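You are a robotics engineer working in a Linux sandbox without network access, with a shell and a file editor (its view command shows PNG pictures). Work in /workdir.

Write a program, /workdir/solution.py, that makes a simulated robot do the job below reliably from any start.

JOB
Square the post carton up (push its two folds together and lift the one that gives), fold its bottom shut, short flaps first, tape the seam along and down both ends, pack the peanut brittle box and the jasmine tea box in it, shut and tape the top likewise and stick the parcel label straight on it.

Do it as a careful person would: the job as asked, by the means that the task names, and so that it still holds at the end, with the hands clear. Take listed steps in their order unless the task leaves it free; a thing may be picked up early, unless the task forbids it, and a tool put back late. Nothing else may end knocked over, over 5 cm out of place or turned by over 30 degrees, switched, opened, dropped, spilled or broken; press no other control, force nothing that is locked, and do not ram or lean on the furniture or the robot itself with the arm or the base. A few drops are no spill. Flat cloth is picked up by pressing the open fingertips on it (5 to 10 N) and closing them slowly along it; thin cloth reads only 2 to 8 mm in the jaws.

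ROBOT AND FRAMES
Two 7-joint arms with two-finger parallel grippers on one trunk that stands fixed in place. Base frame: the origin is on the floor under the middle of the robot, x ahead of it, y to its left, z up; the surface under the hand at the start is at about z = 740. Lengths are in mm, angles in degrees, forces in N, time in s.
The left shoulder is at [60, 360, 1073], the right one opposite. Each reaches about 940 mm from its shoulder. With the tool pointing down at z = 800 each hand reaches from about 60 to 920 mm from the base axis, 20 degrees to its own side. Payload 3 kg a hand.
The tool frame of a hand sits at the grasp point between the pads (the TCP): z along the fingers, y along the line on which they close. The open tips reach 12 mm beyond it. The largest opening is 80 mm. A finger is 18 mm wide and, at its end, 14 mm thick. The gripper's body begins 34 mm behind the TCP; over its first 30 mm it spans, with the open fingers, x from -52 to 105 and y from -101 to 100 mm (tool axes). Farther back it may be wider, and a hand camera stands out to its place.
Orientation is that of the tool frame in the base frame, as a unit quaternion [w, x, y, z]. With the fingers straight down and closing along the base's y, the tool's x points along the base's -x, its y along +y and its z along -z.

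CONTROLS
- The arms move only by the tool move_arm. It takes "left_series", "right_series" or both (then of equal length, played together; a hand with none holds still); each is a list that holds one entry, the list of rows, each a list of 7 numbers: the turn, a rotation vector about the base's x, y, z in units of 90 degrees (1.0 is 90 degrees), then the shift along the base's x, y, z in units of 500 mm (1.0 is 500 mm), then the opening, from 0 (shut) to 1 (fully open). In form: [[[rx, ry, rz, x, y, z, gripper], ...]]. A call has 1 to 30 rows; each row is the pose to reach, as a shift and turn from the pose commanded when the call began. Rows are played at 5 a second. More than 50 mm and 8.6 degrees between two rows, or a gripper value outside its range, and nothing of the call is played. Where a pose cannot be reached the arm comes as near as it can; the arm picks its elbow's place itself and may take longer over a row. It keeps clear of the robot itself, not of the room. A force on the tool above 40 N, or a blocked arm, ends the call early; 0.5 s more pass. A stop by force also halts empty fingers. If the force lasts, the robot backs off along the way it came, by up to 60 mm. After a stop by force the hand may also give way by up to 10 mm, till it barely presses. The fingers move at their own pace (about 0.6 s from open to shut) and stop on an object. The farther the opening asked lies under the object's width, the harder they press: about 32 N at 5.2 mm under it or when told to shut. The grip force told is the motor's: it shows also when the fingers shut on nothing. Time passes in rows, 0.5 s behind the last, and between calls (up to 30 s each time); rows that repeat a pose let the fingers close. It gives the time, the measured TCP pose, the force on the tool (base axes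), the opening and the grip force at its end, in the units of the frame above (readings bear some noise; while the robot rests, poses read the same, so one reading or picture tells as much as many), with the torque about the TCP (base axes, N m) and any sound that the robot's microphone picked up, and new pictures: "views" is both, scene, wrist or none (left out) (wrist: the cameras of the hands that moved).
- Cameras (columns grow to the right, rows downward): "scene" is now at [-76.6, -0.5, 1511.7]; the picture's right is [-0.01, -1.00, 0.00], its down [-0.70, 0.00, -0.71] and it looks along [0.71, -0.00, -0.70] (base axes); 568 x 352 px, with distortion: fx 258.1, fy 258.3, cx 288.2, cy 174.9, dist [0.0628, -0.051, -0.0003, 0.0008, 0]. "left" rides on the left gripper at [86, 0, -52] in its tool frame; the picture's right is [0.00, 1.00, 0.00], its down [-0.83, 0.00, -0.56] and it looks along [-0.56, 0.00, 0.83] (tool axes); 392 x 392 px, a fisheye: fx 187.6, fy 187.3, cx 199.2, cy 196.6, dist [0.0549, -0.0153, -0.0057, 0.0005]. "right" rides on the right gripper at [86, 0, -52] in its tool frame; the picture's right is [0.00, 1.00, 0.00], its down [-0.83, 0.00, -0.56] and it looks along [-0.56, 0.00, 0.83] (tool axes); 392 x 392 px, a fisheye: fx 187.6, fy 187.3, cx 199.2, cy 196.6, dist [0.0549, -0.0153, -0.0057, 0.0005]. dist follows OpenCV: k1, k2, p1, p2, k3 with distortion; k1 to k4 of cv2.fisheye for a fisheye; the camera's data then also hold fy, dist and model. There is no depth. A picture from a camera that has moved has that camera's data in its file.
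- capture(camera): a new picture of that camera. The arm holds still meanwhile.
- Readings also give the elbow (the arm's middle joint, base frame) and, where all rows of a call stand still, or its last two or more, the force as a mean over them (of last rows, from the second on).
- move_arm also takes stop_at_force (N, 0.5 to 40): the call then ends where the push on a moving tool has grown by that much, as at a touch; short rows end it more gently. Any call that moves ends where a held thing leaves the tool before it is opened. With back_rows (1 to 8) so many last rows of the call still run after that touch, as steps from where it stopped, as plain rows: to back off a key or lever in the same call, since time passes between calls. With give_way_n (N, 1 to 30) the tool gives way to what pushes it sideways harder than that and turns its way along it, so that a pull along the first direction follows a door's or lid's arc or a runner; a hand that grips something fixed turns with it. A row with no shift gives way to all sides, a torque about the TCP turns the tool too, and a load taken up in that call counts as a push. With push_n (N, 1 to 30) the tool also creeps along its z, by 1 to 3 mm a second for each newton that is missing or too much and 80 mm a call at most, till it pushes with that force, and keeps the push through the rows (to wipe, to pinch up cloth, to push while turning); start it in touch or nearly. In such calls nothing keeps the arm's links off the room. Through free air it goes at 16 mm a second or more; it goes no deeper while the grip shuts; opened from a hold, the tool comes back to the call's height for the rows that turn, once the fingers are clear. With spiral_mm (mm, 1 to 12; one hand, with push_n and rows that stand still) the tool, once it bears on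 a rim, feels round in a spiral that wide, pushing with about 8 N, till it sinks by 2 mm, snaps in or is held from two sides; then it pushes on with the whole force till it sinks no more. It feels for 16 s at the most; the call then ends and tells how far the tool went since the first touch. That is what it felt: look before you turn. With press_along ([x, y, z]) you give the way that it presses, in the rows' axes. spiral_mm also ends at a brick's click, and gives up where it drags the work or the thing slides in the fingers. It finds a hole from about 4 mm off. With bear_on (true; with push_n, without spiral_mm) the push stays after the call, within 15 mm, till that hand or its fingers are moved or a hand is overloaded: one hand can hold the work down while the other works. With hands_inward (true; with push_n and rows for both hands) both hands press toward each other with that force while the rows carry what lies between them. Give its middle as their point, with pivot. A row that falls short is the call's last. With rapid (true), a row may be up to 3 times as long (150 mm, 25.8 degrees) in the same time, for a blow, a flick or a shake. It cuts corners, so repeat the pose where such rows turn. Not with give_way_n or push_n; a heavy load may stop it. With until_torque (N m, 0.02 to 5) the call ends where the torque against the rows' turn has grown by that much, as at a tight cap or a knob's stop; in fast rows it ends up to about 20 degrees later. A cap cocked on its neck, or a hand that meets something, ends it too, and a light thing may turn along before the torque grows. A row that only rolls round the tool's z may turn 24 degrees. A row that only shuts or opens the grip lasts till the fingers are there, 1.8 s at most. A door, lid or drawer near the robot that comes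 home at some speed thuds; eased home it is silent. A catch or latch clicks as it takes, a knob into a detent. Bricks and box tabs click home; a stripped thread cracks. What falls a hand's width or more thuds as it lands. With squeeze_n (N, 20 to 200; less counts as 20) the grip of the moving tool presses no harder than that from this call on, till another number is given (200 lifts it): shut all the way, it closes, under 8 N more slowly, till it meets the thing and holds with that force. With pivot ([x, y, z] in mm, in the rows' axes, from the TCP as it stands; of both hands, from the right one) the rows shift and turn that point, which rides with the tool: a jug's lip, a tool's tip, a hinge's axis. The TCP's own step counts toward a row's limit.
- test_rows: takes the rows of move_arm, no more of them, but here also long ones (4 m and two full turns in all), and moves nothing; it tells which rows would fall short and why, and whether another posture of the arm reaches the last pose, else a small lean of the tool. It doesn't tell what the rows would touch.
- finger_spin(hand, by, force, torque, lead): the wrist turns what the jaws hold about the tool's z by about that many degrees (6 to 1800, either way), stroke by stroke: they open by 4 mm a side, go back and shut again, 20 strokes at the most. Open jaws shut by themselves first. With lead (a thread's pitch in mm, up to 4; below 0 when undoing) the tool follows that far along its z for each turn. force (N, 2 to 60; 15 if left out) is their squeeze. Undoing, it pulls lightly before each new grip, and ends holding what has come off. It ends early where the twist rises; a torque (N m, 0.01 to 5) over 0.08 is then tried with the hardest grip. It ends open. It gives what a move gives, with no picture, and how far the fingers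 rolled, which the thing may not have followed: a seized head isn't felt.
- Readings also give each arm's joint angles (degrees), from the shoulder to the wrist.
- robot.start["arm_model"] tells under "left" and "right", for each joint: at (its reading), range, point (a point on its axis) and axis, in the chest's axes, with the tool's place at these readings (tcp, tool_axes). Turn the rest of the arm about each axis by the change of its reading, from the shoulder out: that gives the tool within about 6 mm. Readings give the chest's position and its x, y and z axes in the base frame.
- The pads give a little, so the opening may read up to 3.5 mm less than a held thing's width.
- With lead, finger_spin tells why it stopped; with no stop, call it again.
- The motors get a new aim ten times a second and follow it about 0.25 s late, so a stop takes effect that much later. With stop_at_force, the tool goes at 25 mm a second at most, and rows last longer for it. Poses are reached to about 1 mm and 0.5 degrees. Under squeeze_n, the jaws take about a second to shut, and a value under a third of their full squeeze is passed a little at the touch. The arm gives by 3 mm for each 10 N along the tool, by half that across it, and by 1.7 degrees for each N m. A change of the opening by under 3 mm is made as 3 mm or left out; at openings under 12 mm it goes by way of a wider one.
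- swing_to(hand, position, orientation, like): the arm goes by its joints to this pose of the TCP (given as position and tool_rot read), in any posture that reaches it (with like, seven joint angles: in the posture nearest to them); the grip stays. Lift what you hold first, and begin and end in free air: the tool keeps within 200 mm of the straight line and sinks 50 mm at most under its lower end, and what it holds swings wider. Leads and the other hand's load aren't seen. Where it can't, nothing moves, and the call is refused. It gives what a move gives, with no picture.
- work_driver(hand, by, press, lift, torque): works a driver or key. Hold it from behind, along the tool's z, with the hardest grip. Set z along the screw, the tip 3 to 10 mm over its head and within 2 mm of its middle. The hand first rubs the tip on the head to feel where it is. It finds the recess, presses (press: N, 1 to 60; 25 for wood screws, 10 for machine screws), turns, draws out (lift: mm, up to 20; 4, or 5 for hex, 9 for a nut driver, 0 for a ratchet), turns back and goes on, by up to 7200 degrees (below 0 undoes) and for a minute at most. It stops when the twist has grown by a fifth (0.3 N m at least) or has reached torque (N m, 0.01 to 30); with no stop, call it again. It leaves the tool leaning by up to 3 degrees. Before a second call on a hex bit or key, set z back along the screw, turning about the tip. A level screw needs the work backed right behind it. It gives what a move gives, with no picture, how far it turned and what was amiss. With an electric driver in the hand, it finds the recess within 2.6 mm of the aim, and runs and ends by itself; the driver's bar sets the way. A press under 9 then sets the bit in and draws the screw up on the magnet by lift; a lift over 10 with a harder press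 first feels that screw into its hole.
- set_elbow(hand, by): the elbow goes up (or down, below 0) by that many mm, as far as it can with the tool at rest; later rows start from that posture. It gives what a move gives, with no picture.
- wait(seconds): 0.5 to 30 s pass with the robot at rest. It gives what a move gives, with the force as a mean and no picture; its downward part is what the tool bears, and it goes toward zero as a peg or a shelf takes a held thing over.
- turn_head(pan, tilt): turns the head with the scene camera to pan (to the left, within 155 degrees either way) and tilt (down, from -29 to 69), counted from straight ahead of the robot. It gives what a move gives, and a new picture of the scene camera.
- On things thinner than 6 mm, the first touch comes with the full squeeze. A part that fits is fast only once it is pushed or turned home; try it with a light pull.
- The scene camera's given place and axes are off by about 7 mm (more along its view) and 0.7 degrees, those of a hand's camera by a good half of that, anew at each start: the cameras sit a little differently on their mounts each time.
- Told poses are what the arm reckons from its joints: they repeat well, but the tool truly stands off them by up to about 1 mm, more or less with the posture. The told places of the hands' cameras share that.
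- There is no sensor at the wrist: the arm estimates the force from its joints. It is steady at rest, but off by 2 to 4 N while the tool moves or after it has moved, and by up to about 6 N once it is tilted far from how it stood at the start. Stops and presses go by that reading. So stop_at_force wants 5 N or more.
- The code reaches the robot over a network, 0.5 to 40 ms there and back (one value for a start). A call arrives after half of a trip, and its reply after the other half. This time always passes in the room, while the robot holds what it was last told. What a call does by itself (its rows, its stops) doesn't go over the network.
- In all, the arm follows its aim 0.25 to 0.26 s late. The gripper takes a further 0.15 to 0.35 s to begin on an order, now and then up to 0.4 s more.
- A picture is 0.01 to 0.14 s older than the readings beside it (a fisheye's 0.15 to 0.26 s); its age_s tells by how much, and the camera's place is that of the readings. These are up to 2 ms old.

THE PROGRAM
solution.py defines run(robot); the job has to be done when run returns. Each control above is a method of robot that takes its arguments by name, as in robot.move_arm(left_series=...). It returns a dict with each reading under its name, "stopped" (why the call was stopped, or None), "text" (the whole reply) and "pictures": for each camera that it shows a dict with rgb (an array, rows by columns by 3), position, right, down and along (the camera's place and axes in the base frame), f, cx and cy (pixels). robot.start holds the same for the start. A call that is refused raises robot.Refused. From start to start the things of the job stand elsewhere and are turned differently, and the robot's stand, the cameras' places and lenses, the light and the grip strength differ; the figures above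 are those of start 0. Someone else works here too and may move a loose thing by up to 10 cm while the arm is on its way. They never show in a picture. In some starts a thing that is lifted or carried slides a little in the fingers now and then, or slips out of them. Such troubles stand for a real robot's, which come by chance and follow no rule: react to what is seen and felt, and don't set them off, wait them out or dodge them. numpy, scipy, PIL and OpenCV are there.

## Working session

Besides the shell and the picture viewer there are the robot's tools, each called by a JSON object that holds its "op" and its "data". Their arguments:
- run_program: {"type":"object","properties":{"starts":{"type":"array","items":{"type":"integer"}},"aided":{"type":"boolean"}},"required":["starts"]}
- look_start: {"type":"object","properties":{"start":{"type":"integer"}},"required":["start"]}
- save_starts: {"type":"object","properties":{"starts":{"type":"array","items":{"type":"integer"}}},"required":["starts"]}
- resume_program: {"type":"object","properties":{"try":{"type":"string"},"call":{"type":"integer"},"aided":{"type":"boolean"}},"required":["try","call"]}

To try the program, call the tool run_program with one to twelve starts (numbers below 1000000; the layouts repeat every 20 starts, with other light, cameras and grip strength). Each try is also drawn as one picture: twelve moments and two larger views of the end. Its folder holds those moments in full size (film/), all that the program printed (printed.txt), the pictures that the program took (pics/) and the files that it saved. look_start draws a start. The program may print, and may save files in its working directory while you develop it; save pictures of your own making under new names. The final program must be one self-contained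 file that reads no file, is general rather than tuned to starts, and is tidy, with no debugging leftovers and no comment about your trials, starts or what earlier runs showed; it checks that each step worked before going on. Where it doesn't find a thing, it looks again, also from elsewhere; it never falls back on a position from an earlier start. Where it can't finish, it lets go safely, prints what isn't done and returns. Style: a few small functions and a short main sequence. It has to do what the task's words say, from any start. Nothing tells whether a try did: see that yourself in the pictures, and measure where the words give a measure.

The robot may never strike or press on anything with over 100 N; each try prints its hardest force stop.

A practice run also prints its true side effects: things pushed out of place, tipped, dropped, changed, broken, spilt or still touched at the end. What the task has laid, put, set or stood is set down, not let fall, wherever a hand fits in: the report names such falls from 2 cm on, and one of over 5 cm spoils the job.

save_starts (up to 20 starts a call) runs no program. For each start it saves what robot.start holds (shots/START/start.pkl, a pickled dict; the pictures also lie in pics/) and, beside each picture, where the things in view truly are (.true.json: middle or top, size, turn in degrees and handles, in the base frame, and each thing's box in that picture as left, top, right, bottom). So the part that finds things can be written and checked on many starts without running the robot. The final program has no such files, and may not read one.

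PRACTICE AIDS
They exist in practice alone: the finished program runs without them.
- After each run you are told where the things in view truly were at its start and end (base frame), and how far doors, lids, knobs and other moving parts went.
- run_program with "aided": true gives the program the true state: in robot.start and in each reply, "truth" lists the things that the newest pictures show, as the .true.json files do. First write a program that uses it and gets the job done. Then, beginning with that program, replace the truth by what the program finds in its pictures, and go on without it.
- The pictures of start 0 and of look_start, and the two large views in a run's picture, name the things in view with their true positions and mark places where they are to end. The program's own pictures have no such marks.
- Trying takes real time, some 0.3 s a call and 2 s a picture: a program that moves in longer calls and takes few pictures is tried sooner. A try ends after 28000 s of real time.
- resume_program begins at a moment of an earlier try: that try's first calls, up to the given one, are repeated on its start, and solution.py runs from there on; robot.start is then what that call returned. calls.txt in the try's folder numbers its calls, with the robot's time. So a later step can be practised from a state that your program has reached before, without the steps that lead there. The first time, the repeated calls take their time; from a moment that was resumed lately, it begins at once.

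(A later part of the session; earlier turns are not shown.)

View /tmp/m0.png

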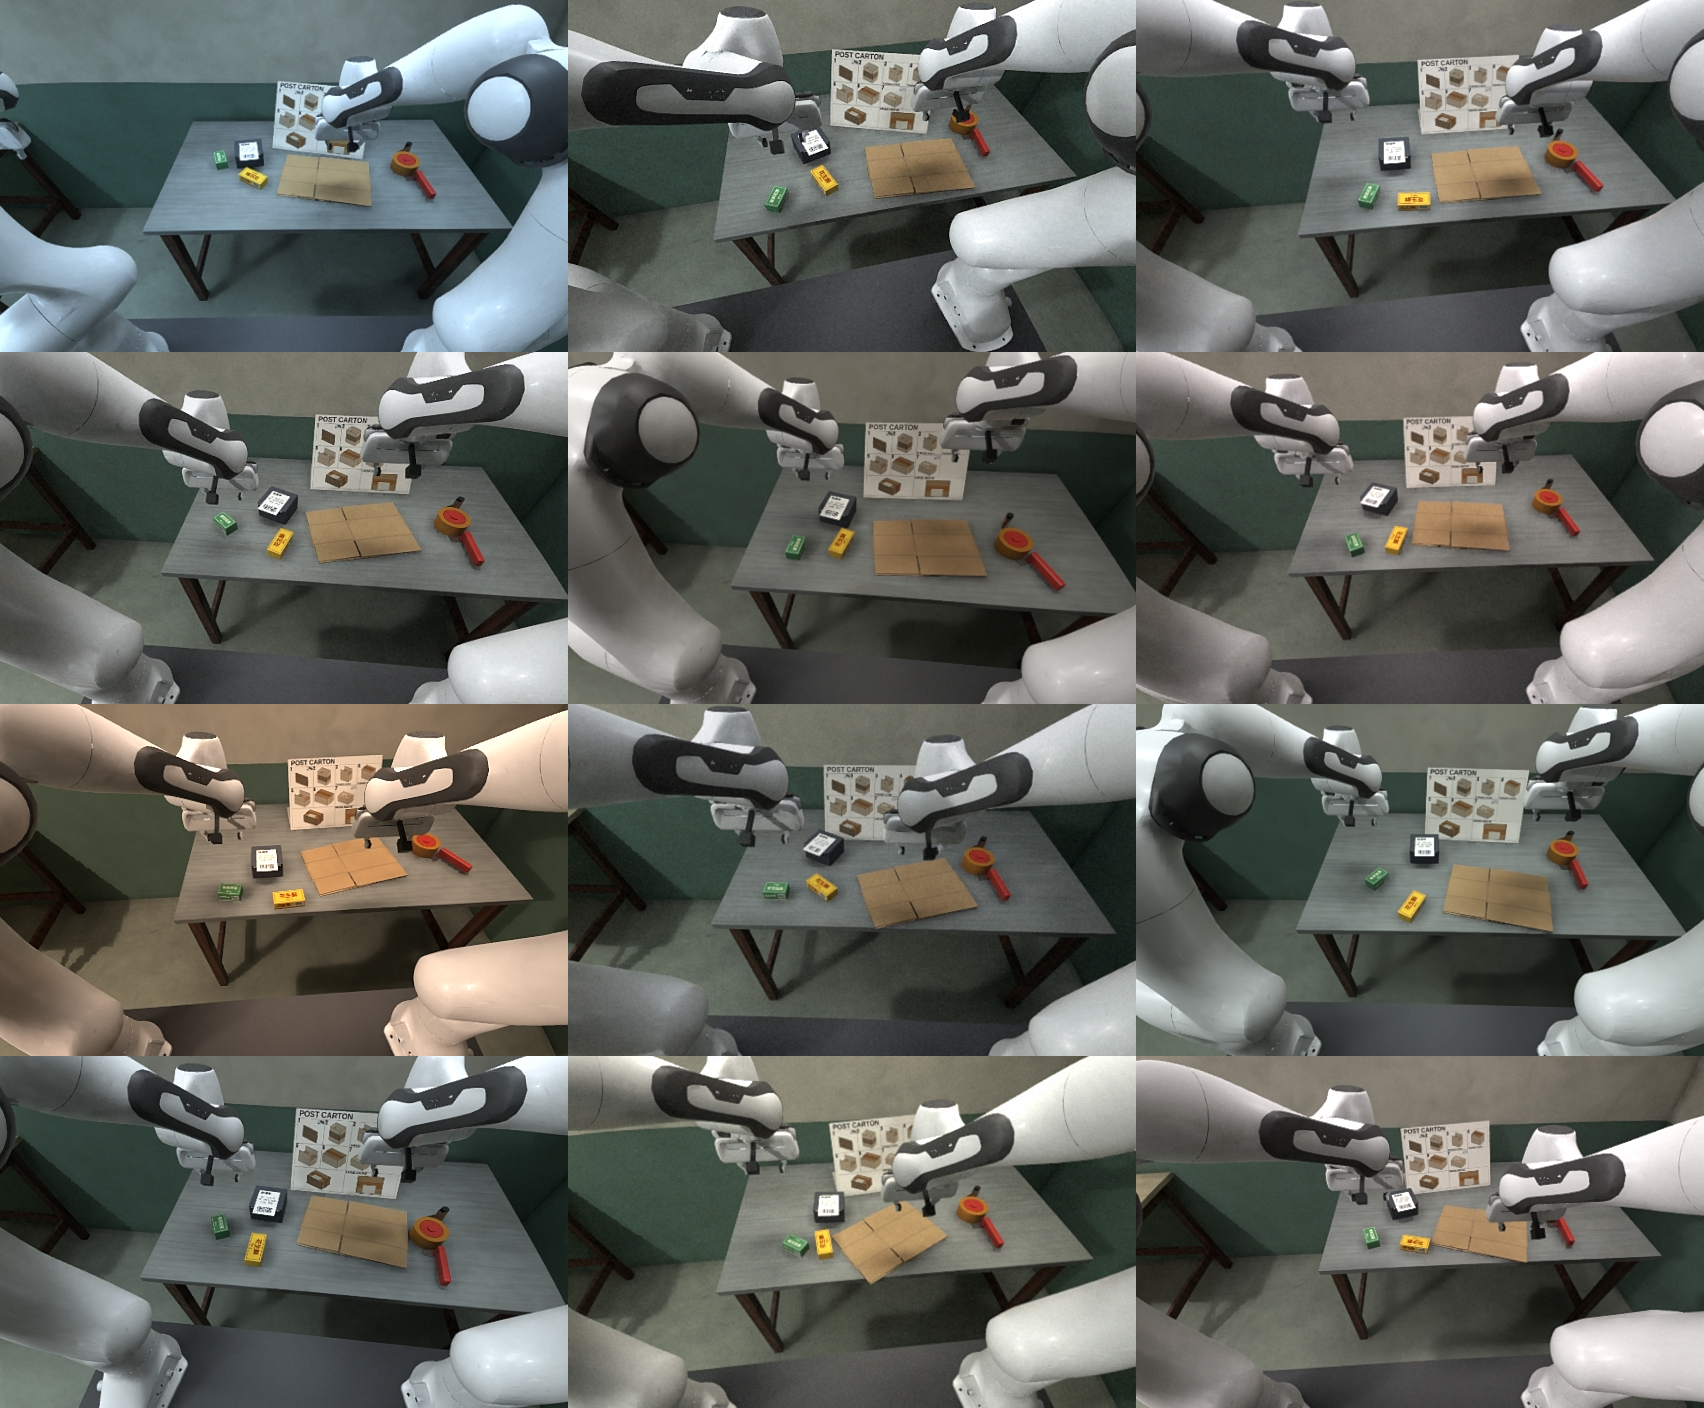

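View /tmp/m1.png

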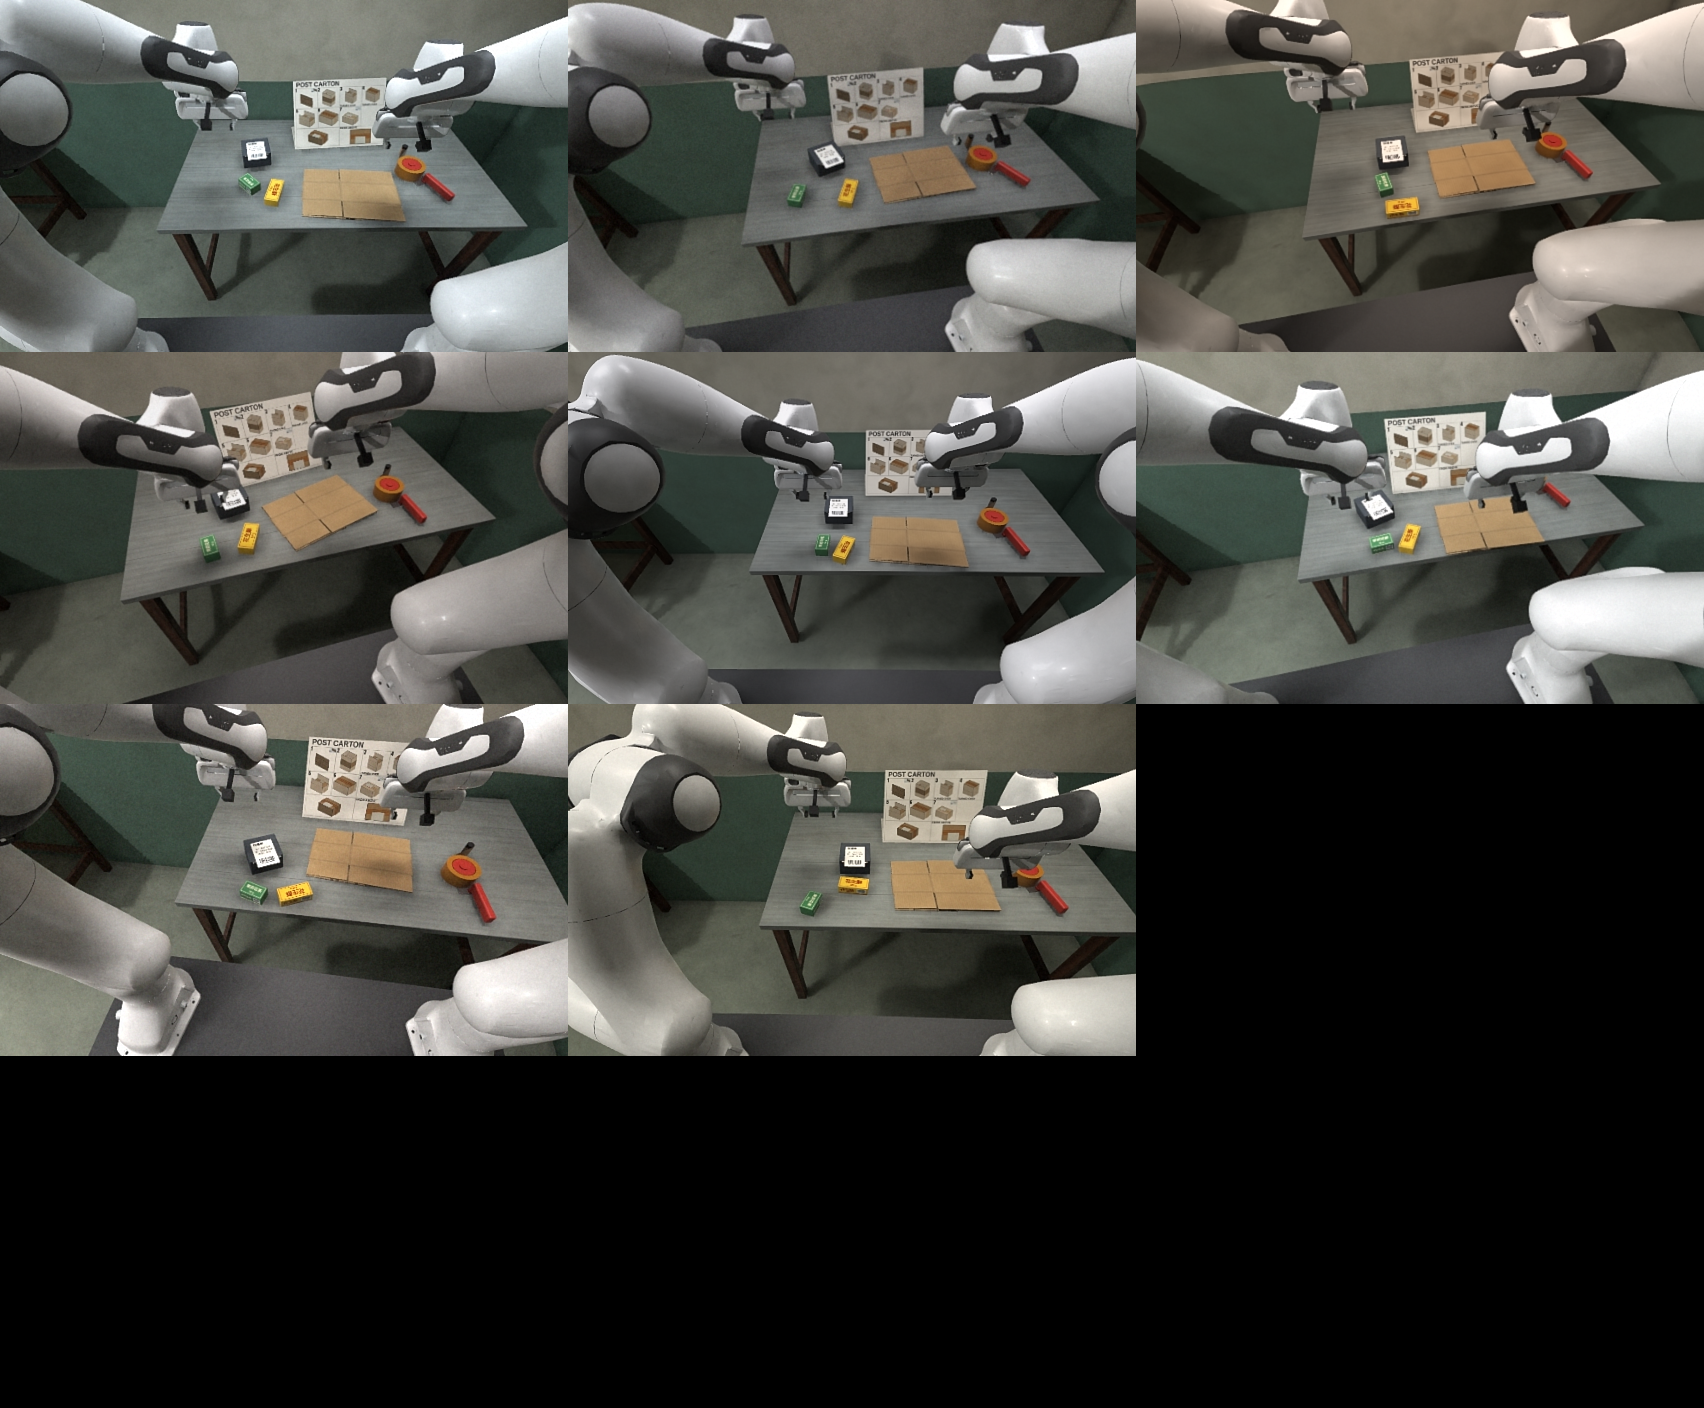

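```bash
mkdir -p /workdir/dev && cd /workdir/dev && cat > lib0.py <<'EOF'
import numpy as np, cv2, json
from scipy.spatial.transform import Rotation as Rot, Slerp
np.set_printoptions(precision=1, suppress=True, linewidth=160)
def V(*a): return np.array(a, float)
def unit(v): v=np.asarray(v,float); return v/np.linalg.norm(v)
def rot(axis, deg): return Rot.from_rotvec(unit(axis)*np.radians(deg)).as_matrix()
def q2R(q): return Rot.from_quat([q[1],q[2],q[3],q[0]]).as_matrix()
def R2q(R): q=Rot.from_matrix(R).as_quat(); return [float(q[3]),float(q[0]),float(q[1]),float(q[2])]
X,Y,Z=np.eye(3)
DOWN=np.diag([-1.,1,-1])
def frame(z,y):
    z=unit(z); y=unit(np.asarray(y,float)-z*np.dot(y,z)); return np.column_stack([np.cross(y,z),y,z])
class Bot:
    def __init__(s, robot):
        s.r=robot; s.last=robot.start; s.cmd={}; s.g={}; s.truth={}
        for h in('left','right'):
            s.sync(h); s.g[h]=min(1,s.last[h+'_grip_width']/80)
            if s.last[h+'_gripper_force']>5: s.g[h]=0
        s.note(s.last)
    def note(s,r):
        s.last=r
        for t in (r.get('truth') or []): s.truth[t['name']]=t
        return r
    def pos(s,h): return V(*s.last[h+'_position'])
    def R(s,h): return q2R(s.last[h+'_tool_rot'])
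    def F(s,h): return V(*s.last[h+'_wrist_force'])
    def sync(s,h): s.cmd[h]=(s.pos(h),s.R(h))
    def play(s, paths, views='none', **kw):
        """paths: hand -> list of (p,R,g), dense"""
        n=max(len(p) for p in paths.values())
        paths={h:list(p)+[p[-1]]*(n-len(p)) for h,p in paths.items()}
        for i in range(0,n,30):
            a={}
            for h,P in paths.items():
                p0,R0=s.cmd[h]
                a[h+'_series']=[[[*map(float,Rot.from_matrix(R@R0.T).as_rotvec()/(np.pi/2)),*map(float,(p-p0)/500),float(g)] for p,R,g in P[i:i+30]]]
            r=s.note(s.r.move_arm(views=views if i+30>=n else 'none',**a,**kw))
            for h,P in paths.items():
                p,R,g=P[min(n,i+30)-1]; s.cmd[h]=(p,R); s.g[h]=g
                if r['stopped']: s.sync(h)
            if r['stopped']:
                print('STOP',r['stopped']); break
        return r
    def go(s, left=None, right=None, step=40, turn=7.5, hold=0, **kw):
        """each: list of waypoints (p,R[,g]) or a single one"""
        T={h:(w if isinstance(w,list) else [w]) for h,w in(('left',left),('right',right)) if w is not None}
        m=max(len(w) for w in T.values())
        cur={h:(*s.cmd[h],s.g[h]) for h in T}; out={h:[] for h in T}
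        for k in range(m):
            nxt={}
            for h,w in T.items():
                e=w[min(k,len(w)-1)]; e=tuple(e)+(None,)*(3-len(e))
                nxt[h]=tuple(c if x is None else x for x,c in zip(e,cur[h]))
            n=1
            for h in T:
                n=max(n,int(np.ceil(np.linalg.norm(nxt[h][0]-cur[h][0])/step)),int(np.ceil(np.degrees(Rot.from_matrix(nxt[h][1]@cur[h][1].T).magnitude())/turn)))
            for h in T:
                rv=Rot.from_matrix(nxt[h][1]@cur[h][1].T).as_rotvec()
                for i in range(1,n+1):
                    t=i/n; out[h].append((cur[h][0]+(nxt[h][0]-cur[h][0])*t,Rot.from_rotvec(rv*t).as_matrix()@cur[h][1],nxt[h][2]))
            cur=nxt
        for h in T: out[h]+=[out[h][-1]]*hold
        return s.play(out,**kw)
    def cap(s,c): return s.note(s.r.capture(camera=c))['pictures'][c]
    def show(s,tag=''):
        L=s.last
        print(tag,'t',L['time_s'],*[f"| {h[0]} {s.pos(h)} err {np.linalg.norm(s.pos(h)-s.cmd[h][0]):.1f} F {s.F(h)} w {L[h+'_grip_width']}" for h in('left','right')])
CAM_P=V(86,0,-52); CAM_A=unit([-.5624,0,.8269])
def look_pose(target, along, dist, y):
    """tool pose whose camera looks at target along `along`, with tool y ~ y"""
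    C=frame(along,y); R=C@frame(CAM_A,Y).T
    return np.asarray(target)-unit(along)*dist-R@CAM_P, R
EOF
cat > t1.py <<'EOF'
def run(robot):
    b=Bot(robot)
    T=b.truth; print(T.keys())
    lf=T['leaflet']; c=V(*lf['centre']); a=np.radians(lf['yaw']+90); fw=V(np.cos(a),np.sin(a),0); lt=np.cross(Z,fw)
    al=unit(fw*np.cos(.35)-Z*np.sin(.35))
    c=c-fw*50
    for dy,dz,d in[(0,0,230),(100,60,120),(-100,60,120),(-100,-10,120),(100,-10,120)]:
        al2=al if dz>=0 else unit(fw*np.cos(.7)-Z*np.sin(.7))
        b.go(right=look_pose(c+lt*dy+Z*dz+fw*dz*.3,al2,d+60,lt),hold=1); b.show(); b.cap('right')
    print(b.last['text'])
    b.go(right=(b.pos('right')+V(-100,0,100),DOWN))
    g=T['red tape gun']; c=V(*g['centre'])
    b.go(right=look_pose(c,-Z+X*.2,200,Y),hold=1); b.show(); b.cap('right')
    a=np.radians(g['yaw']); fw=V(np.cos(a),np.sin(a),0)
    b.go(right=look_pose(c+fw*90,-Z+X*.2,150,Y),hold=1); b.show(); b.cap('right')
    g=T['label feeder']; c=V(*g['centre'])
    b.go(left=look_pose(c+V(-30,0,30),-Z+X*.7,190,Y),hold=1); b.show(); b.cap('left')
    b.go(left=look_pose(c+V(-30,0,30),-Z+X*1.5,190,Y),hold=1); b.show(); b.cap('left')
EOF
cat lib0.py t1.py > ../solution.py
```

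```text
(no output)
```

{"op": "run_program", "data": {"starts": [4], "aided": true}}

```text
start 4: the program crashed; ended at 8 s after 10 calls; force stops 0; side effects: none; picture: runs/002_start4/film.png
truly, at the start (base frame, mm): post carton middle [548.0, -118.0, 742.0], turned -86.0 degrees; peanut brittle box middle [529.0, 107.0, 758.0], turned -19.0 degrees; post carton inside top [503.0, -120.0, 818.0], turned -86.0 degrees; jasmine tea box middle [497.0, 265.0, 760.0], turned 174.0 degrees; parcel label middle [656.0, 145.0, 815.0], turned -103.0 degrees; label feeder middle [682.0, 139.0, 777.0], turned -103.0 degrees; post carton back top flap middle [646.0, -262.0, 751.0], turned to 0.0 degrees (shut 90.0, open 0.0); post carton back wall middle [557.0, -267.0, 751.0], turned to 178.0 degrees (shut 90.0, open 0.0); post carton back bottom flap middle [469.0, -273.0, 751.0], turned to 0.0 degrees (shut 90.0, open 0.0); post carton left top flap middle [630.0, -77.0, 748.0], turned to 0.0 degrees (shut 90.0, open 0.0); post carton front top flap middle [636.0, -112.0, 742.0], turned to 0.0 degrees (shut 90.0, open 0.0); post carton left wall middle [546.0, -83.0, 748.0], turned to 2.0 degrees (shut 90.0, open 0.0); red tape gun middle [538.0, -517.0, 769.0], turned 21.0 degrees; post carton front bottom flap middle [459.0, -123.0, 742.0], turned to 0.0 degrees (shut 90.0, open 0.0); leaflet middle [906.0, -162.0, 873.0], turned -88.0 degrees; post carton left bottom flap middle [461.0, -88.0, 748.0], turned to 0.0 degrees (shut 90.0, open 0.0)
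truly, at the end (base frame, mm): post carton middle [548.0, -118.0, 742.0], turned -86.0 degrees; peanut brittle box middle [529.0, 107.0, 758.0], turned -19.0 degrees; post carton inside top [503.0, -120.0, 818.0], turned -86.0 degrees; jasmine tea box middle [497.0, 265.0, 760.0], turned 174.0 degrees; parcel label middle [656.0, 145.0, 815.0], turned -103.0 degrees; leaflet middle [906.0, -162.0, 873.0], turned -88.0 degrees; label feeder middle [682.0, 139.0, 777.0], turned -103.0 degrees; post carton left top flap middle [630.0, -77.0, 748.0], turned to 0.0 degrees (shut 90.0, open 0.0); post carton front top flap middle [636.0, -112.0, 742.0], turned to 0.0 degrees (shut 90.0, open 0.0); post carton back top flap middle [646.0, -262.0, 751.0], turned to 0.0 degrees (shut 90.0, open 0.0); post carton left wall middle [546.0, -83.0, 748.0], turned to 2.0 degrees (shut 90.0, open 0.0); post carton back wall middle [557.0, -267.0, 751.0], turned to 178.0 degrees (shut 90.0, open 0.0); post carton left bottom flap middle [461.0, -88.0, 748.0], turned to 0.0 degrees (shut 90.0, open 0.0); post carton front bottom flap middle [459.0, -123.0, 742.0], turned to 0.0 degrees (shut 90.0, open 0.0); post carton back bottom flap middle [469.0, -273.0, 751.0], turned to 0.0 degrees (shut 90.0, open 0.0)
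truly, parts that move: post carton back top flap turns from 90 (shut) to 0 (open) degrees: 0 at the start, 0 to 0 on the way, 0 at the end; post carton back wall turns from 90 (shut) to 0 (open) degrees: 178 at the start, 178 to 178 on the way, 178 at the end; post carton back bottom flap turns from 90 (shut) to 0 (open) degrees: 0 at the start, 0 to 0 on the way, 0 at the end; post carton left top flap turns from 90 (shut) to 0 (open) degrees: 0 at the start, 0 to 0 on the way, 0 at the end; post carton front top flap turns from 90 (shut) to 0 (open) degrees: 0 at the start, 0 to 0 on the way, 0 at the end; post carton left wall turns from 90 (shut) to 0 (open) degrees: 2 at the start, 2 to 2 on the way, 2 at the end; post carton front bottom flap turns from 90 (shut) to 0 (open) degrees: 0 at the start, 0 to 0 on the way, 0 at the end; post carton left bottom flap turns from 90 (shut) to 0 (open) degrees: 0 at the start, 0 to 0 on the way, 0 at the end
dict_keys(['post carton', 'peanut brittle box', 'post carton inside', 'jasmine tea box', 'parcel label', 'label feeder', 'post carton back top flap', 'post carton back wall', 'post carton back bottom flap', 'post carton left top flap', 'post carton front top flap', 'post carton left wall', 'red tape gun', 'post carton front bottom flap', 'leaflet', 'post carton left bottom flap'])
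 t 1.8 | l [631.3 203.6 980.4] err 0.1 F [0.4 0.9 1.9] w 80.1 | r [ 683.6 -170.4  980.4] err 0.7 F [ 2.3  1.7 -1.1] w 80.1
 t 3.3 | l [631.3 203.8 980.6] err 0.3 F [-0.7  0.2  0.4] w 80.1 | r [ 801.3  -65.8 1003.1] err 0.6 F [ 1.3  0.2 -0.2] w 80.1
 t 5.2 | l [631.1 203.6 980.4] err 0.2 F [-0.3  0.1  1.3] w 80.1 | r [ 808.4 -266.  1002.6] err 0.6 F [2.8 0.6 0. ] w 80.1
 t 6.5 | l [631.2 203.4 980.5] err 0.1 F [ 2.3  0.5 -0.7] w 80.1 | r [ 815.5 -265.8  952. ] err 0.6 F [0.4 0.3 1.1] w 80.1
 t 8.3 | l [631.3 203.5 980.4] err 0.1 F [1.8 0.  0.3] w 80.1 | r [808.5 -65.2 951.9] err 0.4 F [1.6 1.1 2.4] w 80.1
taken
Traceback (most recent call last):
  File "solution.py", line 83, in run
    b.go(right=(b.pos('right')+V(-100,0,100),DOWN))
                ~~~~~^^^^^^^^^
  File "solution.py", line 24, in pos
    def pos(s,h): return V(*s.last[h+'_position'])
                            ~~~~~~^^^^^^^^^^^^^^^
KeyError: 'right_position'
```

```bash
cd /workdir; ls -R runs/002_start4 | head -40; cat runs/002_start4/calls.txt | cut -c1-200; cat > dev/mont.py <<'EOF'
import sys
from PIL import Image
# mont.py out cols scale rot files...
out,cols,sc,rot=sys.argv[1],int(sys.argv[2]),float(sys.argv[3]),int(sys.argv[4]); fs=sys.argv[5:]
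ims=[Image.open(f).convert('RGB') for f in fs]
ims=[(i.rotate(rot) if i.width==i.height else i) for i in ims]
ims=[i.resize((int(i.width*sc),int(i.height*sc)),Image.LANCZOS) for i in ims]
w=max(i.width for i in ims);h=max(i.height for i in ims)
M=Image.new('RGB',(w*cols,h*((len(ims)+cols-1)//cols)))
for k,i in enumerate(ims): M.paste(i,((k%cols)*w,(k//cols)*h))
M.save(out)
EOF
python3 dev/mont.py /tmp/a.png 2 2 180 $(ls runs/002_start4/pics/*right.png | tail -4)
```

```text
runs/002_start4:
calls.txt
film
film.png
pics
printed.txt
solution.py

runs/002_start4/film:
00_0s.png
01_0s.png
02_0s.png
03_5s.png
04_5s.png
05_5s.png
06_5s.png
07_5s.png
08_5s.png
09_8s.png
10_8s.png
11_8s.png

runs/002_start4/pics:
000_left.json
000_left.png
000_right.json
000_right.png
000_scene.json
000_scene.png
002_right.json
002_right.png
004_right.json
004_right.png
007_right.json
007_right.png
009_right.json
009_right.png
011_right.json
011_right.png
1 1.8 s move_arm
2 1.8 s capture
3 3.3 s move_arm
4 3.3 s capture
5 5.2 s move_arm
6 5.2 s capture
7 6.5 s move_arm
8 6.5 s capture
9 8.3 s move_arm
10 8.3 s capture
```

View /tmp/a.png

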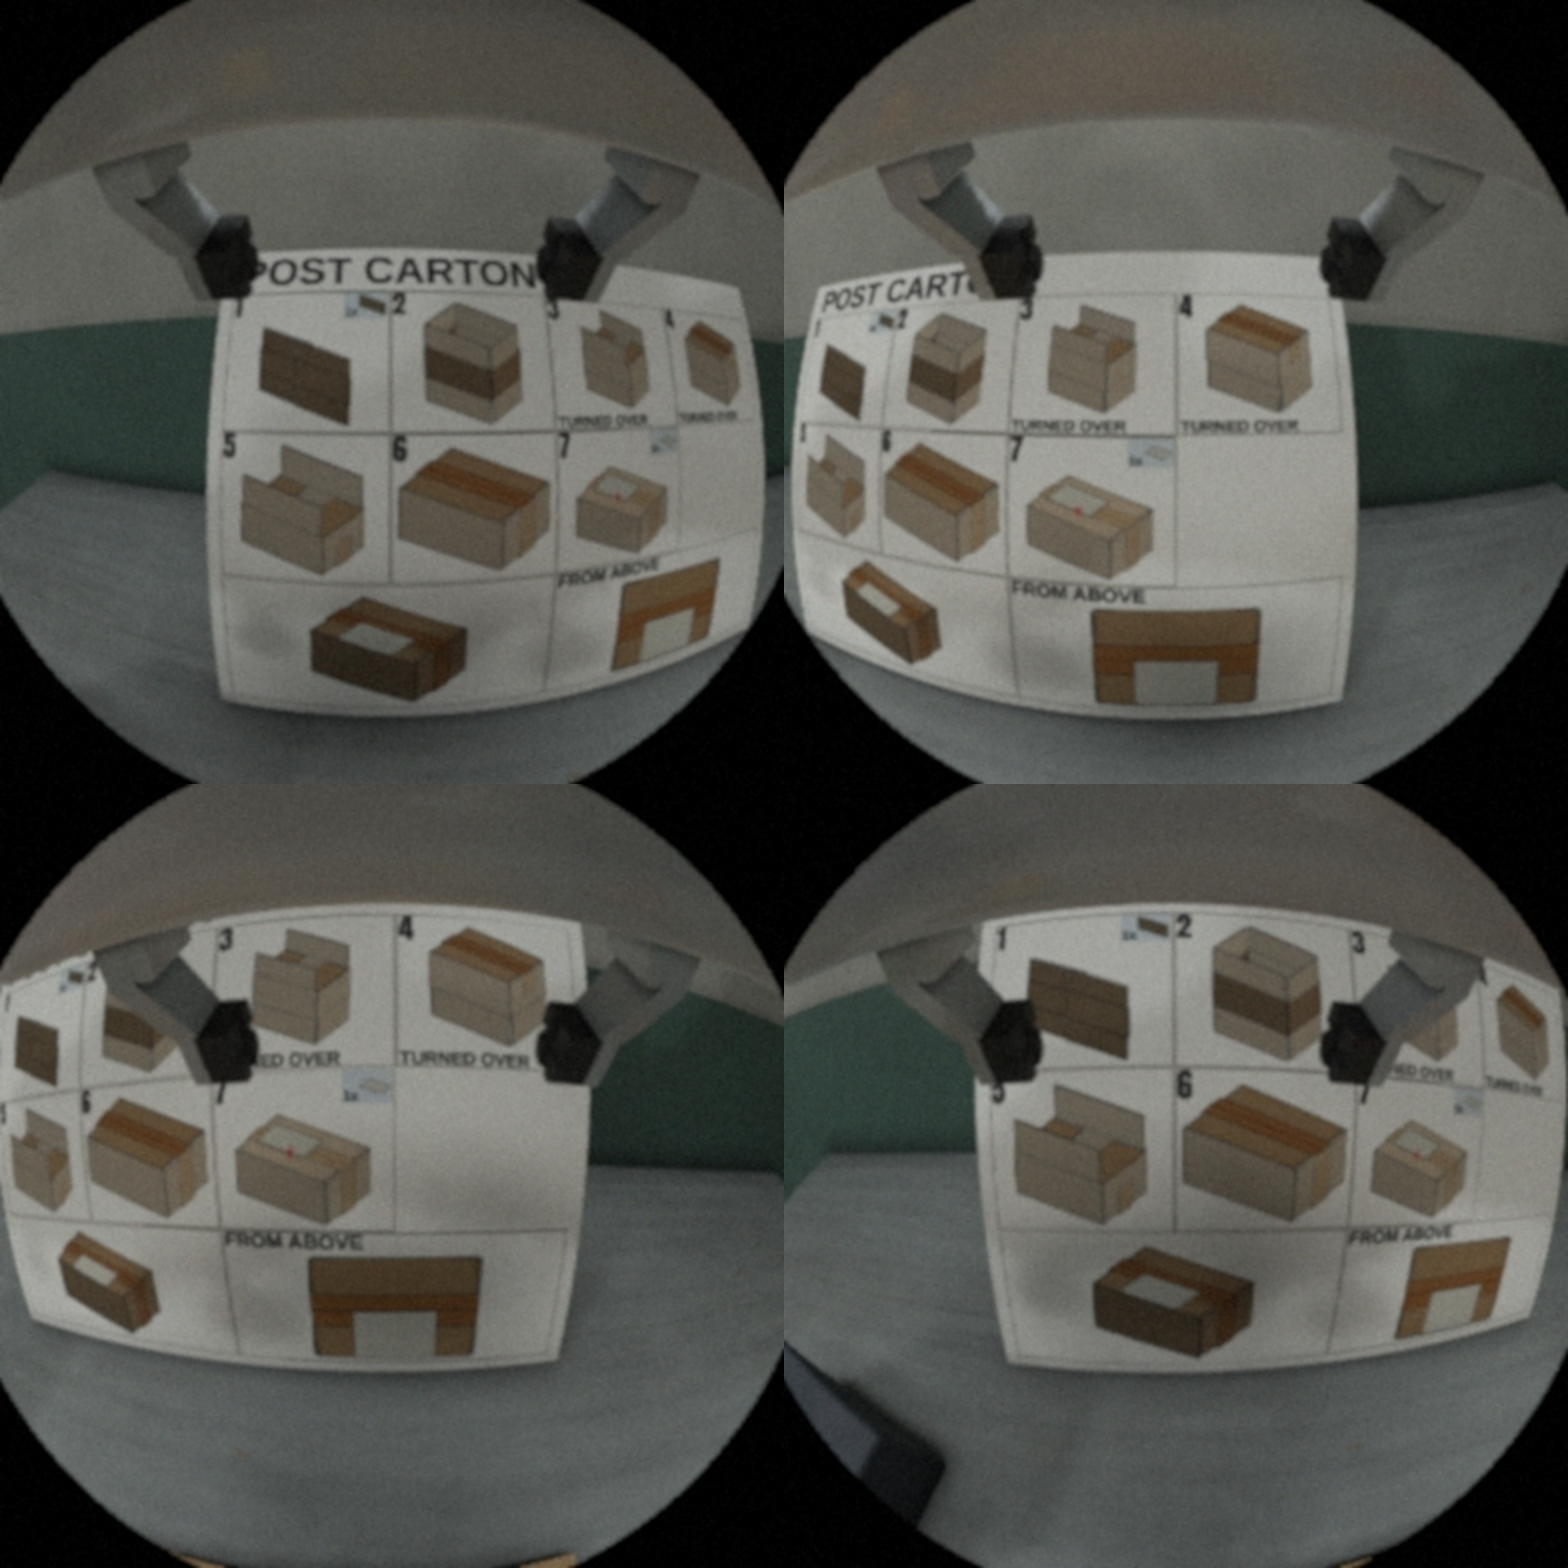

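```bash
cd /workdir/dev && python3 - <<'EOF'
s=open('lib0.py').read()
s=s.replace("        s.last=r\n","        if 'left_position' in r: s.last=r\n")
open('lib0.py','w').write(s)
EOF
cat > t1.py <<'EOF'
def run(robot):
    b=Bot(robot)
    T=b.truth
    g=T['red tape gun']; c=V(*g['centre']); print(g)
    a=np.radians(g['yaw']); fw=V(np.cos(a),np.sin(a),0); lt=np.cross(Z,fw)
    b.go(right=look_pose(c,-Z+fw*.1,220,lt),hold=1); b.show(); b.cap('right')
    b.go(right=look_pose(c+fw*100,-Z+fw*.01,160,lt),hold=1); b.show(); b.cap('right')
    b.go(right=look_pose(c+fw*100,-Z+lt*.9,150,-fw),hold=1); b.show(); b.cap('right')
    b.go(right=look_pose(c+fw*100,-Z+fw*.01,200,lt),hold=1); b.show();
    b.go(right=look_pose(c+fw*100,-Z-lt*.9,150,fw),hold=1); b.show(); b.cap('right')
    g=T['label feeder']; c=V(*g['centre']);print(g)
    a=np.radians(g['yaw']+90); fw=V(np.cos(a),np.sin(a),0); lt=np.cross(Z,fw)
    b.go(left=look_pose(c-fw*40+V(0,0,30),-Z+fw*.2,190,lt),hold=1); b.show(); b.cap('left')
    b.go(left=look_pose(c-fw*60+V(0,0,30),-Z+fw*1.5,150,lt),hold=1); b.show(); b.cap('left')
    b.go(left=look_pose(c-fw*40+V(0,0,30),-Z+fw*.2,190,lt),hold=1); b.show();
    b.go(left=look_pose(c-fw*50+V(0,0,30),-Z-lt*1.7,170,fw),hold=1); b.show(); b.cap('left')
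    g=T['post carton']; c=V(*g['centre']);print(g)
    b.go(right=look_pose(c+V(0,-60,0),-Z+X*.1,250,Y),hold=1); b.show(); b.cap('right')
    b.go(right=look_pose(c+V(-130,-60,0),-Z+X*2,200,Y),hold=1); b.show(); b.cap('right')
    for k,t in T.items(): print(t)
EOF
cat lib0.py t1.py > ../solution.py
```

```text
(no output)
```

{"op": "run_program", "data": {"starts": [4], "aided": true}}

```text
start 4: the program ran to its end; ended at 31 s after 20 calls; force stops 0; side effects: none; picture: runs/003_start4/film.png
truly, at the start (base frame, mm): post carton middle [548.0, -118.0, 742.0], turned -86.0 degrees; peanut brittle box middle [529.0, 107.0, 758.0], turned -19.0 degrees; post carton inside top [503.0, -120.0, 818.0], turned -86.0 degrees; jasmine tea box middle [497.0, 265.0, 760.0], turned 174.0 degrees; parcel label middle [656.0, 145.0, 815.0], turned -103.0 degrees; label feeder middle [682.0, 139.0, 777.0], turned -103.0 degrees; post carton back top flap middle [646.0, -262.0, 751.0], turned to 0.0 degrees (shut 90.0, open 0.0); post carton back wall middle [557.0, -267.0, 751.0], turned to 178.0 degrees (shut 90.0, open 0.0); post carton back bottom flap middle [469.0, -273.0, 751.0], turned to 0.0 degrees (shut 90.0, open 0.0); post carton left top flap middle [630.0, -77.0, 748.0], turned to 0.0 degrees (shut 90.0, open 0.0); post carton front top flap middle [636.0, -112.0, 742.0], turned to 0.0 degrees (shut 90.0, open 0.0); post carton left wall middle [546.0, -83.0, 748.0], turned to 2.0 degrees (shut 90.0, open 0.0); red tape gun middle [538.0, -517.0, 769.0], turned 21.0 degrees; post carton front bottom flap middle [459.0, -123.0, 742.0], turned to 0.0 degrees (shut 90.0, open 0.0); leaflet middle [906.0, -162.0, 873.0], turned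 -88.0 degrees; post carton left bottom flap middle [461.0, -88.0, 748.0], turned to 0.0 degrees (shut 90.0, open 0.0)
truly, at the end (base frame, mm): peanut brittle box middle [529.0, 107.0, 758.0], turned -19.0 degrees; post carton inside top [503.0, -120.0, 818.0], turned -86.0 degrees; jasmine tea box middle [497.0, 265.0, 760.0], turned 174.0 degrees; parcel label middle [656.0, 145.0, 815.0], turned -103.0 degrees; label feeder middle [682.0, 139.0, 777.0], turned -103.0 degrees; post carton front bottom flap middle [459.0, -123.0, 742.0], turned to 0.0 degrees (shut 90.0, open 0.0); post carton left bottom flap middle [461.0, -88.0, 748.0], turned to 0.0 degrees (shut 90.0, open 0.0); post carton back bottom flap middle [469.0, -273.0, 751.0], turned to 0.0 degrees (shut 90.0, open 0.0); post carton right bottom flap middle [475.0, -308.0, 744.0], turned to -0.0 degrees (shut 90.0, open 0.0); post carton left wall middle [546.0, -83.0, 748.0], turned to 2.0 degrees (shut 90.0, open 0.0); post carton back wall middle [557.0, -267.0, 751.0], turned to 178.0 degrees (shut 90.0, open 0.0); post carton left top flap middle [630.0, -77.0, 748.0], turned to 0.0 degrees (shut 90.0, open 0.0); post carton back top flap middle [646.0, -262.0, 751.0], turned to 0.0 degrees (shut 90.0, open 0.0); red tape gun middle [538.0, -517.0, 769.0], turned 21.0 degrees; leaflet middle [906.0, -162.0, 873.0], turned -88.0 degrees
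truly, parts that move: post carton back top flap turns from 90 (shut) to 0 (open) degrees: 0 at the start, 0 to 0 on the way, 0 at the end; post carton back wall turns from 90 (shut) to 0 (open) degrees: 178 at the start, 178 to 178 on the way, 178 at the end; post carton back bottom flap turns from 90 (shut) to 0 (open) degrees: 0 at the start, 0 to 0 on the way, 0 at the end; post carton left top flap turns from 90 (shut) to 0 (open) degrees: 0 at the start, 0 to 0 on the way, 0 at the end; post carton front top flap turns from 90 (shut) to 0 (open) degrees: 0 at the start, 0 to 0 on the way, 0 at the end; post carton left wall turns from 90 (shut) to 0 (open) degrees: 2 at the start, 2 to 2 on the way, 2 at the end; post carton front bottom flap turns from 90 (shut) to 0 (open) degrees: 0 at the start, 0 to 0 on the way, 0 at the end; post carton left bottom flap turns from 90 (shut) to 0 (open) degrees: 0 at the start, 0 to 0 on the way, 0 at the end
0, 'shut_open': [90.0, 0.0]}
{'name': 'post carton back wall', 'centre': [557.0, -267.0, 751.0], 'moves': 'turns', 'axis': [-1.0, -0.06, 0.0], 'pivot': [564.0, -377.0, 749.0], 'now': 178.0, 'shut_open': [90.0, 0.0]}
{'name': 'post carton back bottom flap', 'centre': [469.0, -273.0, 751.0], 'handles': [[441.0, -310.0, 751.0]], 'moves': 'turns', 'axis': [0.06, -1.0, 0.0], 'pivot': [507.0, -270.0, 751.0], 'now': 0.0, 'shut_open': [90.0, 0.0]}
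{'name': 'post carton left top flap', 'centre': [630.0, -77.0, 748.0], 'handles': [[660.0, -75.0, 748.0]], 'moves': 'turns', 'axis': [-0.06, 1.0, -0.03], 'pivot': [592.0, -80.0, 748.0], 'now': 0.0, 'shut_open': [90.0, 0.0]}
{'name': 'post carton front top flap', 'centre': [636.0, -112.0, 742.0], 'handles': [[666.0, -110.0, 742.0]], 'moves': 'turns', 'axis': [0.06, -1.0, 0.0], 'pivot': [598.0, -114.0, 742.0], 'now': 0.0, 'shut_open': [90.0, 0.0]}
{'name': 'post carton left wall', 'centre': [546.0, -83.0, 748.0], 'moves': 'turns', 'axis': [-1.0, -0.06, 0.0], 'pivot': [550.0, -157.0, 749.0], 'now': 2.0, 'shut_open': [90.0, 0.0]}
{'name': 'red tape gun', 'centre': [538.0, -517.0, 769.0], 'size': [307.0, 125.0, 58.0], 'yaw': 21.0, 'tilt': 0, 'foot_top_z': [740.0, 798.0], 'handles': [[457.0, -567.0, 769.0]]}
{'name': 'post carton front bottom flap', 'centre': [459.0, -123.0, 742.0], 'handles': [[427.0, -90.0, 742.0]], 'moves': 'turns', 'axis': [-0.06, 1.0, 0.0], 'pivot': [497.0, -121.0, 742.0], 'now': 0.0, 'shut_open': [90.0, 0.0]}
{'name': 'leaflet', 'centre': [906.0, -162.0, 873.0], 'size': [420.0, 193.0, 265.0], 'yaw': -88.0, 'tilt': 0, 'foot_top_z': [740.0, 1005.0]}
{'name': 'post carton left bottom flap', 'centre': [461.0, -88.0, 748.0], 'handles': [[433.0, -114.0, 749.0]], 'moves': 'turns', 'axis': [0.06, -1.0, 0.03], 'pivot': [499.0, -86.0, 748.0], 'now': 0.0, 'shut_open': [90.0, 0.0]}
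{'name': 'post carton right wall', 'centre': [559.0, -303.0, 744.0], 'moves': 'turns', 'axis': [-1.0, -0.06, 0.0], 'pivot': [555.0, -227.0, 743.0], 'now': 2.0, 'shut_open': [90.0, 0.0]}
{'name': 'post carton right bottom flap', 'centre': [475.0, -308.0, 744.0], 'handles': [[443.0, -286.0, 744.0]], 'moves': 'turns', 'axis': [-0.06, 1.0, -0.03], 'pivot': [513.0, -305.0, 744.0], 'now': -0.0, 'shut_open': [90.0, 0.0]}
{'name': 'post carton right top flap', 'centre': [644.0, -297.0, 744.0], 'handles': [[674.0, -295.0, 744.0]], 'moves': 'turns', 'axis': [0.06, -1.0, 0.03], 'pivot': [606.0, -299.0, 744.0], 'now': -0.0, 'shut_open': [90.0, 0.0]}
```

```bash
cd /workdir; ls runs/003_start4/pics/*.png; python3 dev/mont.py /tmp/a.png 3 1.4 180 $(ls runs/003_start4/pics/*.png | tail -9); cat runs/003_start4/printed.txt | cut -c1-200| head -18
```

```text
runs/003_start4/pics/000_left.png
runs/003_start4/pics/000_right.png
runs/003_start4/pics/000_scene.png
runs/003_start4/pics/002_right.png
runs/003_start4/pics/004_right.png
runs/003_start4/pics/007_right.png
runs/003_start4/pics/011_right.png
runs/003_start4/pics/013_left.png
runs/003_start4/pics/015_left.png
runs/003_start4/pics/019_left.png
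runs/003_start4/pics/022_right.png
runs/003_start4/pics/024_right.png
{'name': 'red tape gun', 'centre': [538.0, -517.0, 769.0], 'size': [307.0, 125.0, 58.0], 'yaw': 21.0, 'tilt': 0, 'foot_top_z': [740.0, 798.0], 'handles': [[457.0, -567.0, 769.0]]}
 t 2.3 | l [631.5 203.2 980.5] err 0.4 F [2.8 0.6 0.1] w 80.1 | r [ 564.4 -507.5  900.6] err 1.2 F [-1.8 -1.8  0.9] w 80.1
 t 4.0 | l [631.3 203.6 980.5] err 0.1 F [ 0.3 -0.3  0.1] w 80.1 | r [ 669.5 -466.4  838.4] err 0.5 F [-1.3 -3.3  0.7] w 80.1
 t 7.3 | l [631.4 203.  980.6] err 0.5 F [1.7 1.8 0.2] w 80.1 | r [ 634.1 -489.   840.8] err 0.4 F [0.7 0.2 0.2] w 80.1
 t 10.7 | l [631.3 203.4 980.5] err 0.1 F [-0.1  1.7  0.2] w 80.1 | r [ 668.8 -466.5  878.3] err 0.7 F [ 0.3 -3.7 -0.4] w 80.1
 t 14.0 | l [631.3 203.3 980.5] err 0.2 F [ 2.8 -2.6  0.9] w 80.1 | r [ 628.5 -473.9  840.8] err 0.4 F [ 1.9 -0.6 -0.2] w 80.1
{'name': 'label feeder', 'centre': [682.0, 139.0, 777.0], 'size': [120.0, 118.0, 75.0], 'yaw': -103.0, 'tilt': 0, 'foot_top_z': [740.0, 815.0]}
 t 15.6 | l [664.4 142.7 911.7] err 0.5 F [-0.3  1.4  0.9] w 80.1 | r [ 628.5 -473.9  840.7] err 0.3 F [-0.1  0.  -0.7] w 80.1
 t 17.7 | l [598.5 157.7 874.3] err 0.6 F [0.9 0.9 1.2] w 80.1 | r [ 628.3 -474.   840.7] err 0.4 F [-0.5 -0.2  0.1] w 80.1
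 t 20.0 | l [664.5 142.6 912.3] err 0.7 F [ 1.1  0.2 -0.1] w 80.1 | r [ 628.2 -473.9  840.8] err 0.4 F [0.6 0.5 1.5] w 80.1
 t 23.5 | l [643.6 195.5 882.9] err 0.2 F [ 0.1 -1.6  4. ] w 80.1 | r [ 628.2 -473.8  840.7] err 0.3 F [ 0.7  0.7 -1.1] w 80.1
{'name': 'post carton', 'centre': [548.0, -118.0, 742.0], 'size': [220.0, 101.0, 4.0], 'yaw': -86.0, 'tilt': 0, 'foot_top_z': [740.0, 743.0]}
 t 26.5 | l [643.8 195.5 882.8] err 0.2 F [ 1.7 -1.6  2.1] w 80.1 | r [ 573.7 -177.6  904.3] err 0.5 F [ 0.5 -2.8 -0.8] w 80.1
 t 30.6 | l [643.9 195.2 882.8] err 0.5 F [-1.2 -1.1  1.8] w 80.1 | r [ 339.8 -178.6  827.9] err 0.7 F [ 1.1 -1.2  0.3] w 80.1
{'name': 'post carton', 'centre': [548.0, -118.0, 742.0], 'size': [220.0, 101.0, 4.0], 'yaw': -86.0, 'tilt': 0, 'foot_top_z': [740.0, 743.0]}
{'name': 'peanut brittle box', 'centre': [529.0, 107.0, 758.0], 'size': [110.0, 52.0, 36.0], 'yaw': -19.0, 'tilt': 0, 'foot_top_z': [740.0, 776.0]}
{'name': 'post carton inside', 'top': [503.0, -120.0, 818.0], 'size': [208.0, 138.0], 'yaw': -86.0}
{'name': 'jasmine tea box', 'centre': [497.0, 265.0, 760.0], 'size': [80.0, 50.0, 40.0], 'yaw': 174.0, 'tilt': 0, 'foot_top_z': [740.0, 780.0]}
```

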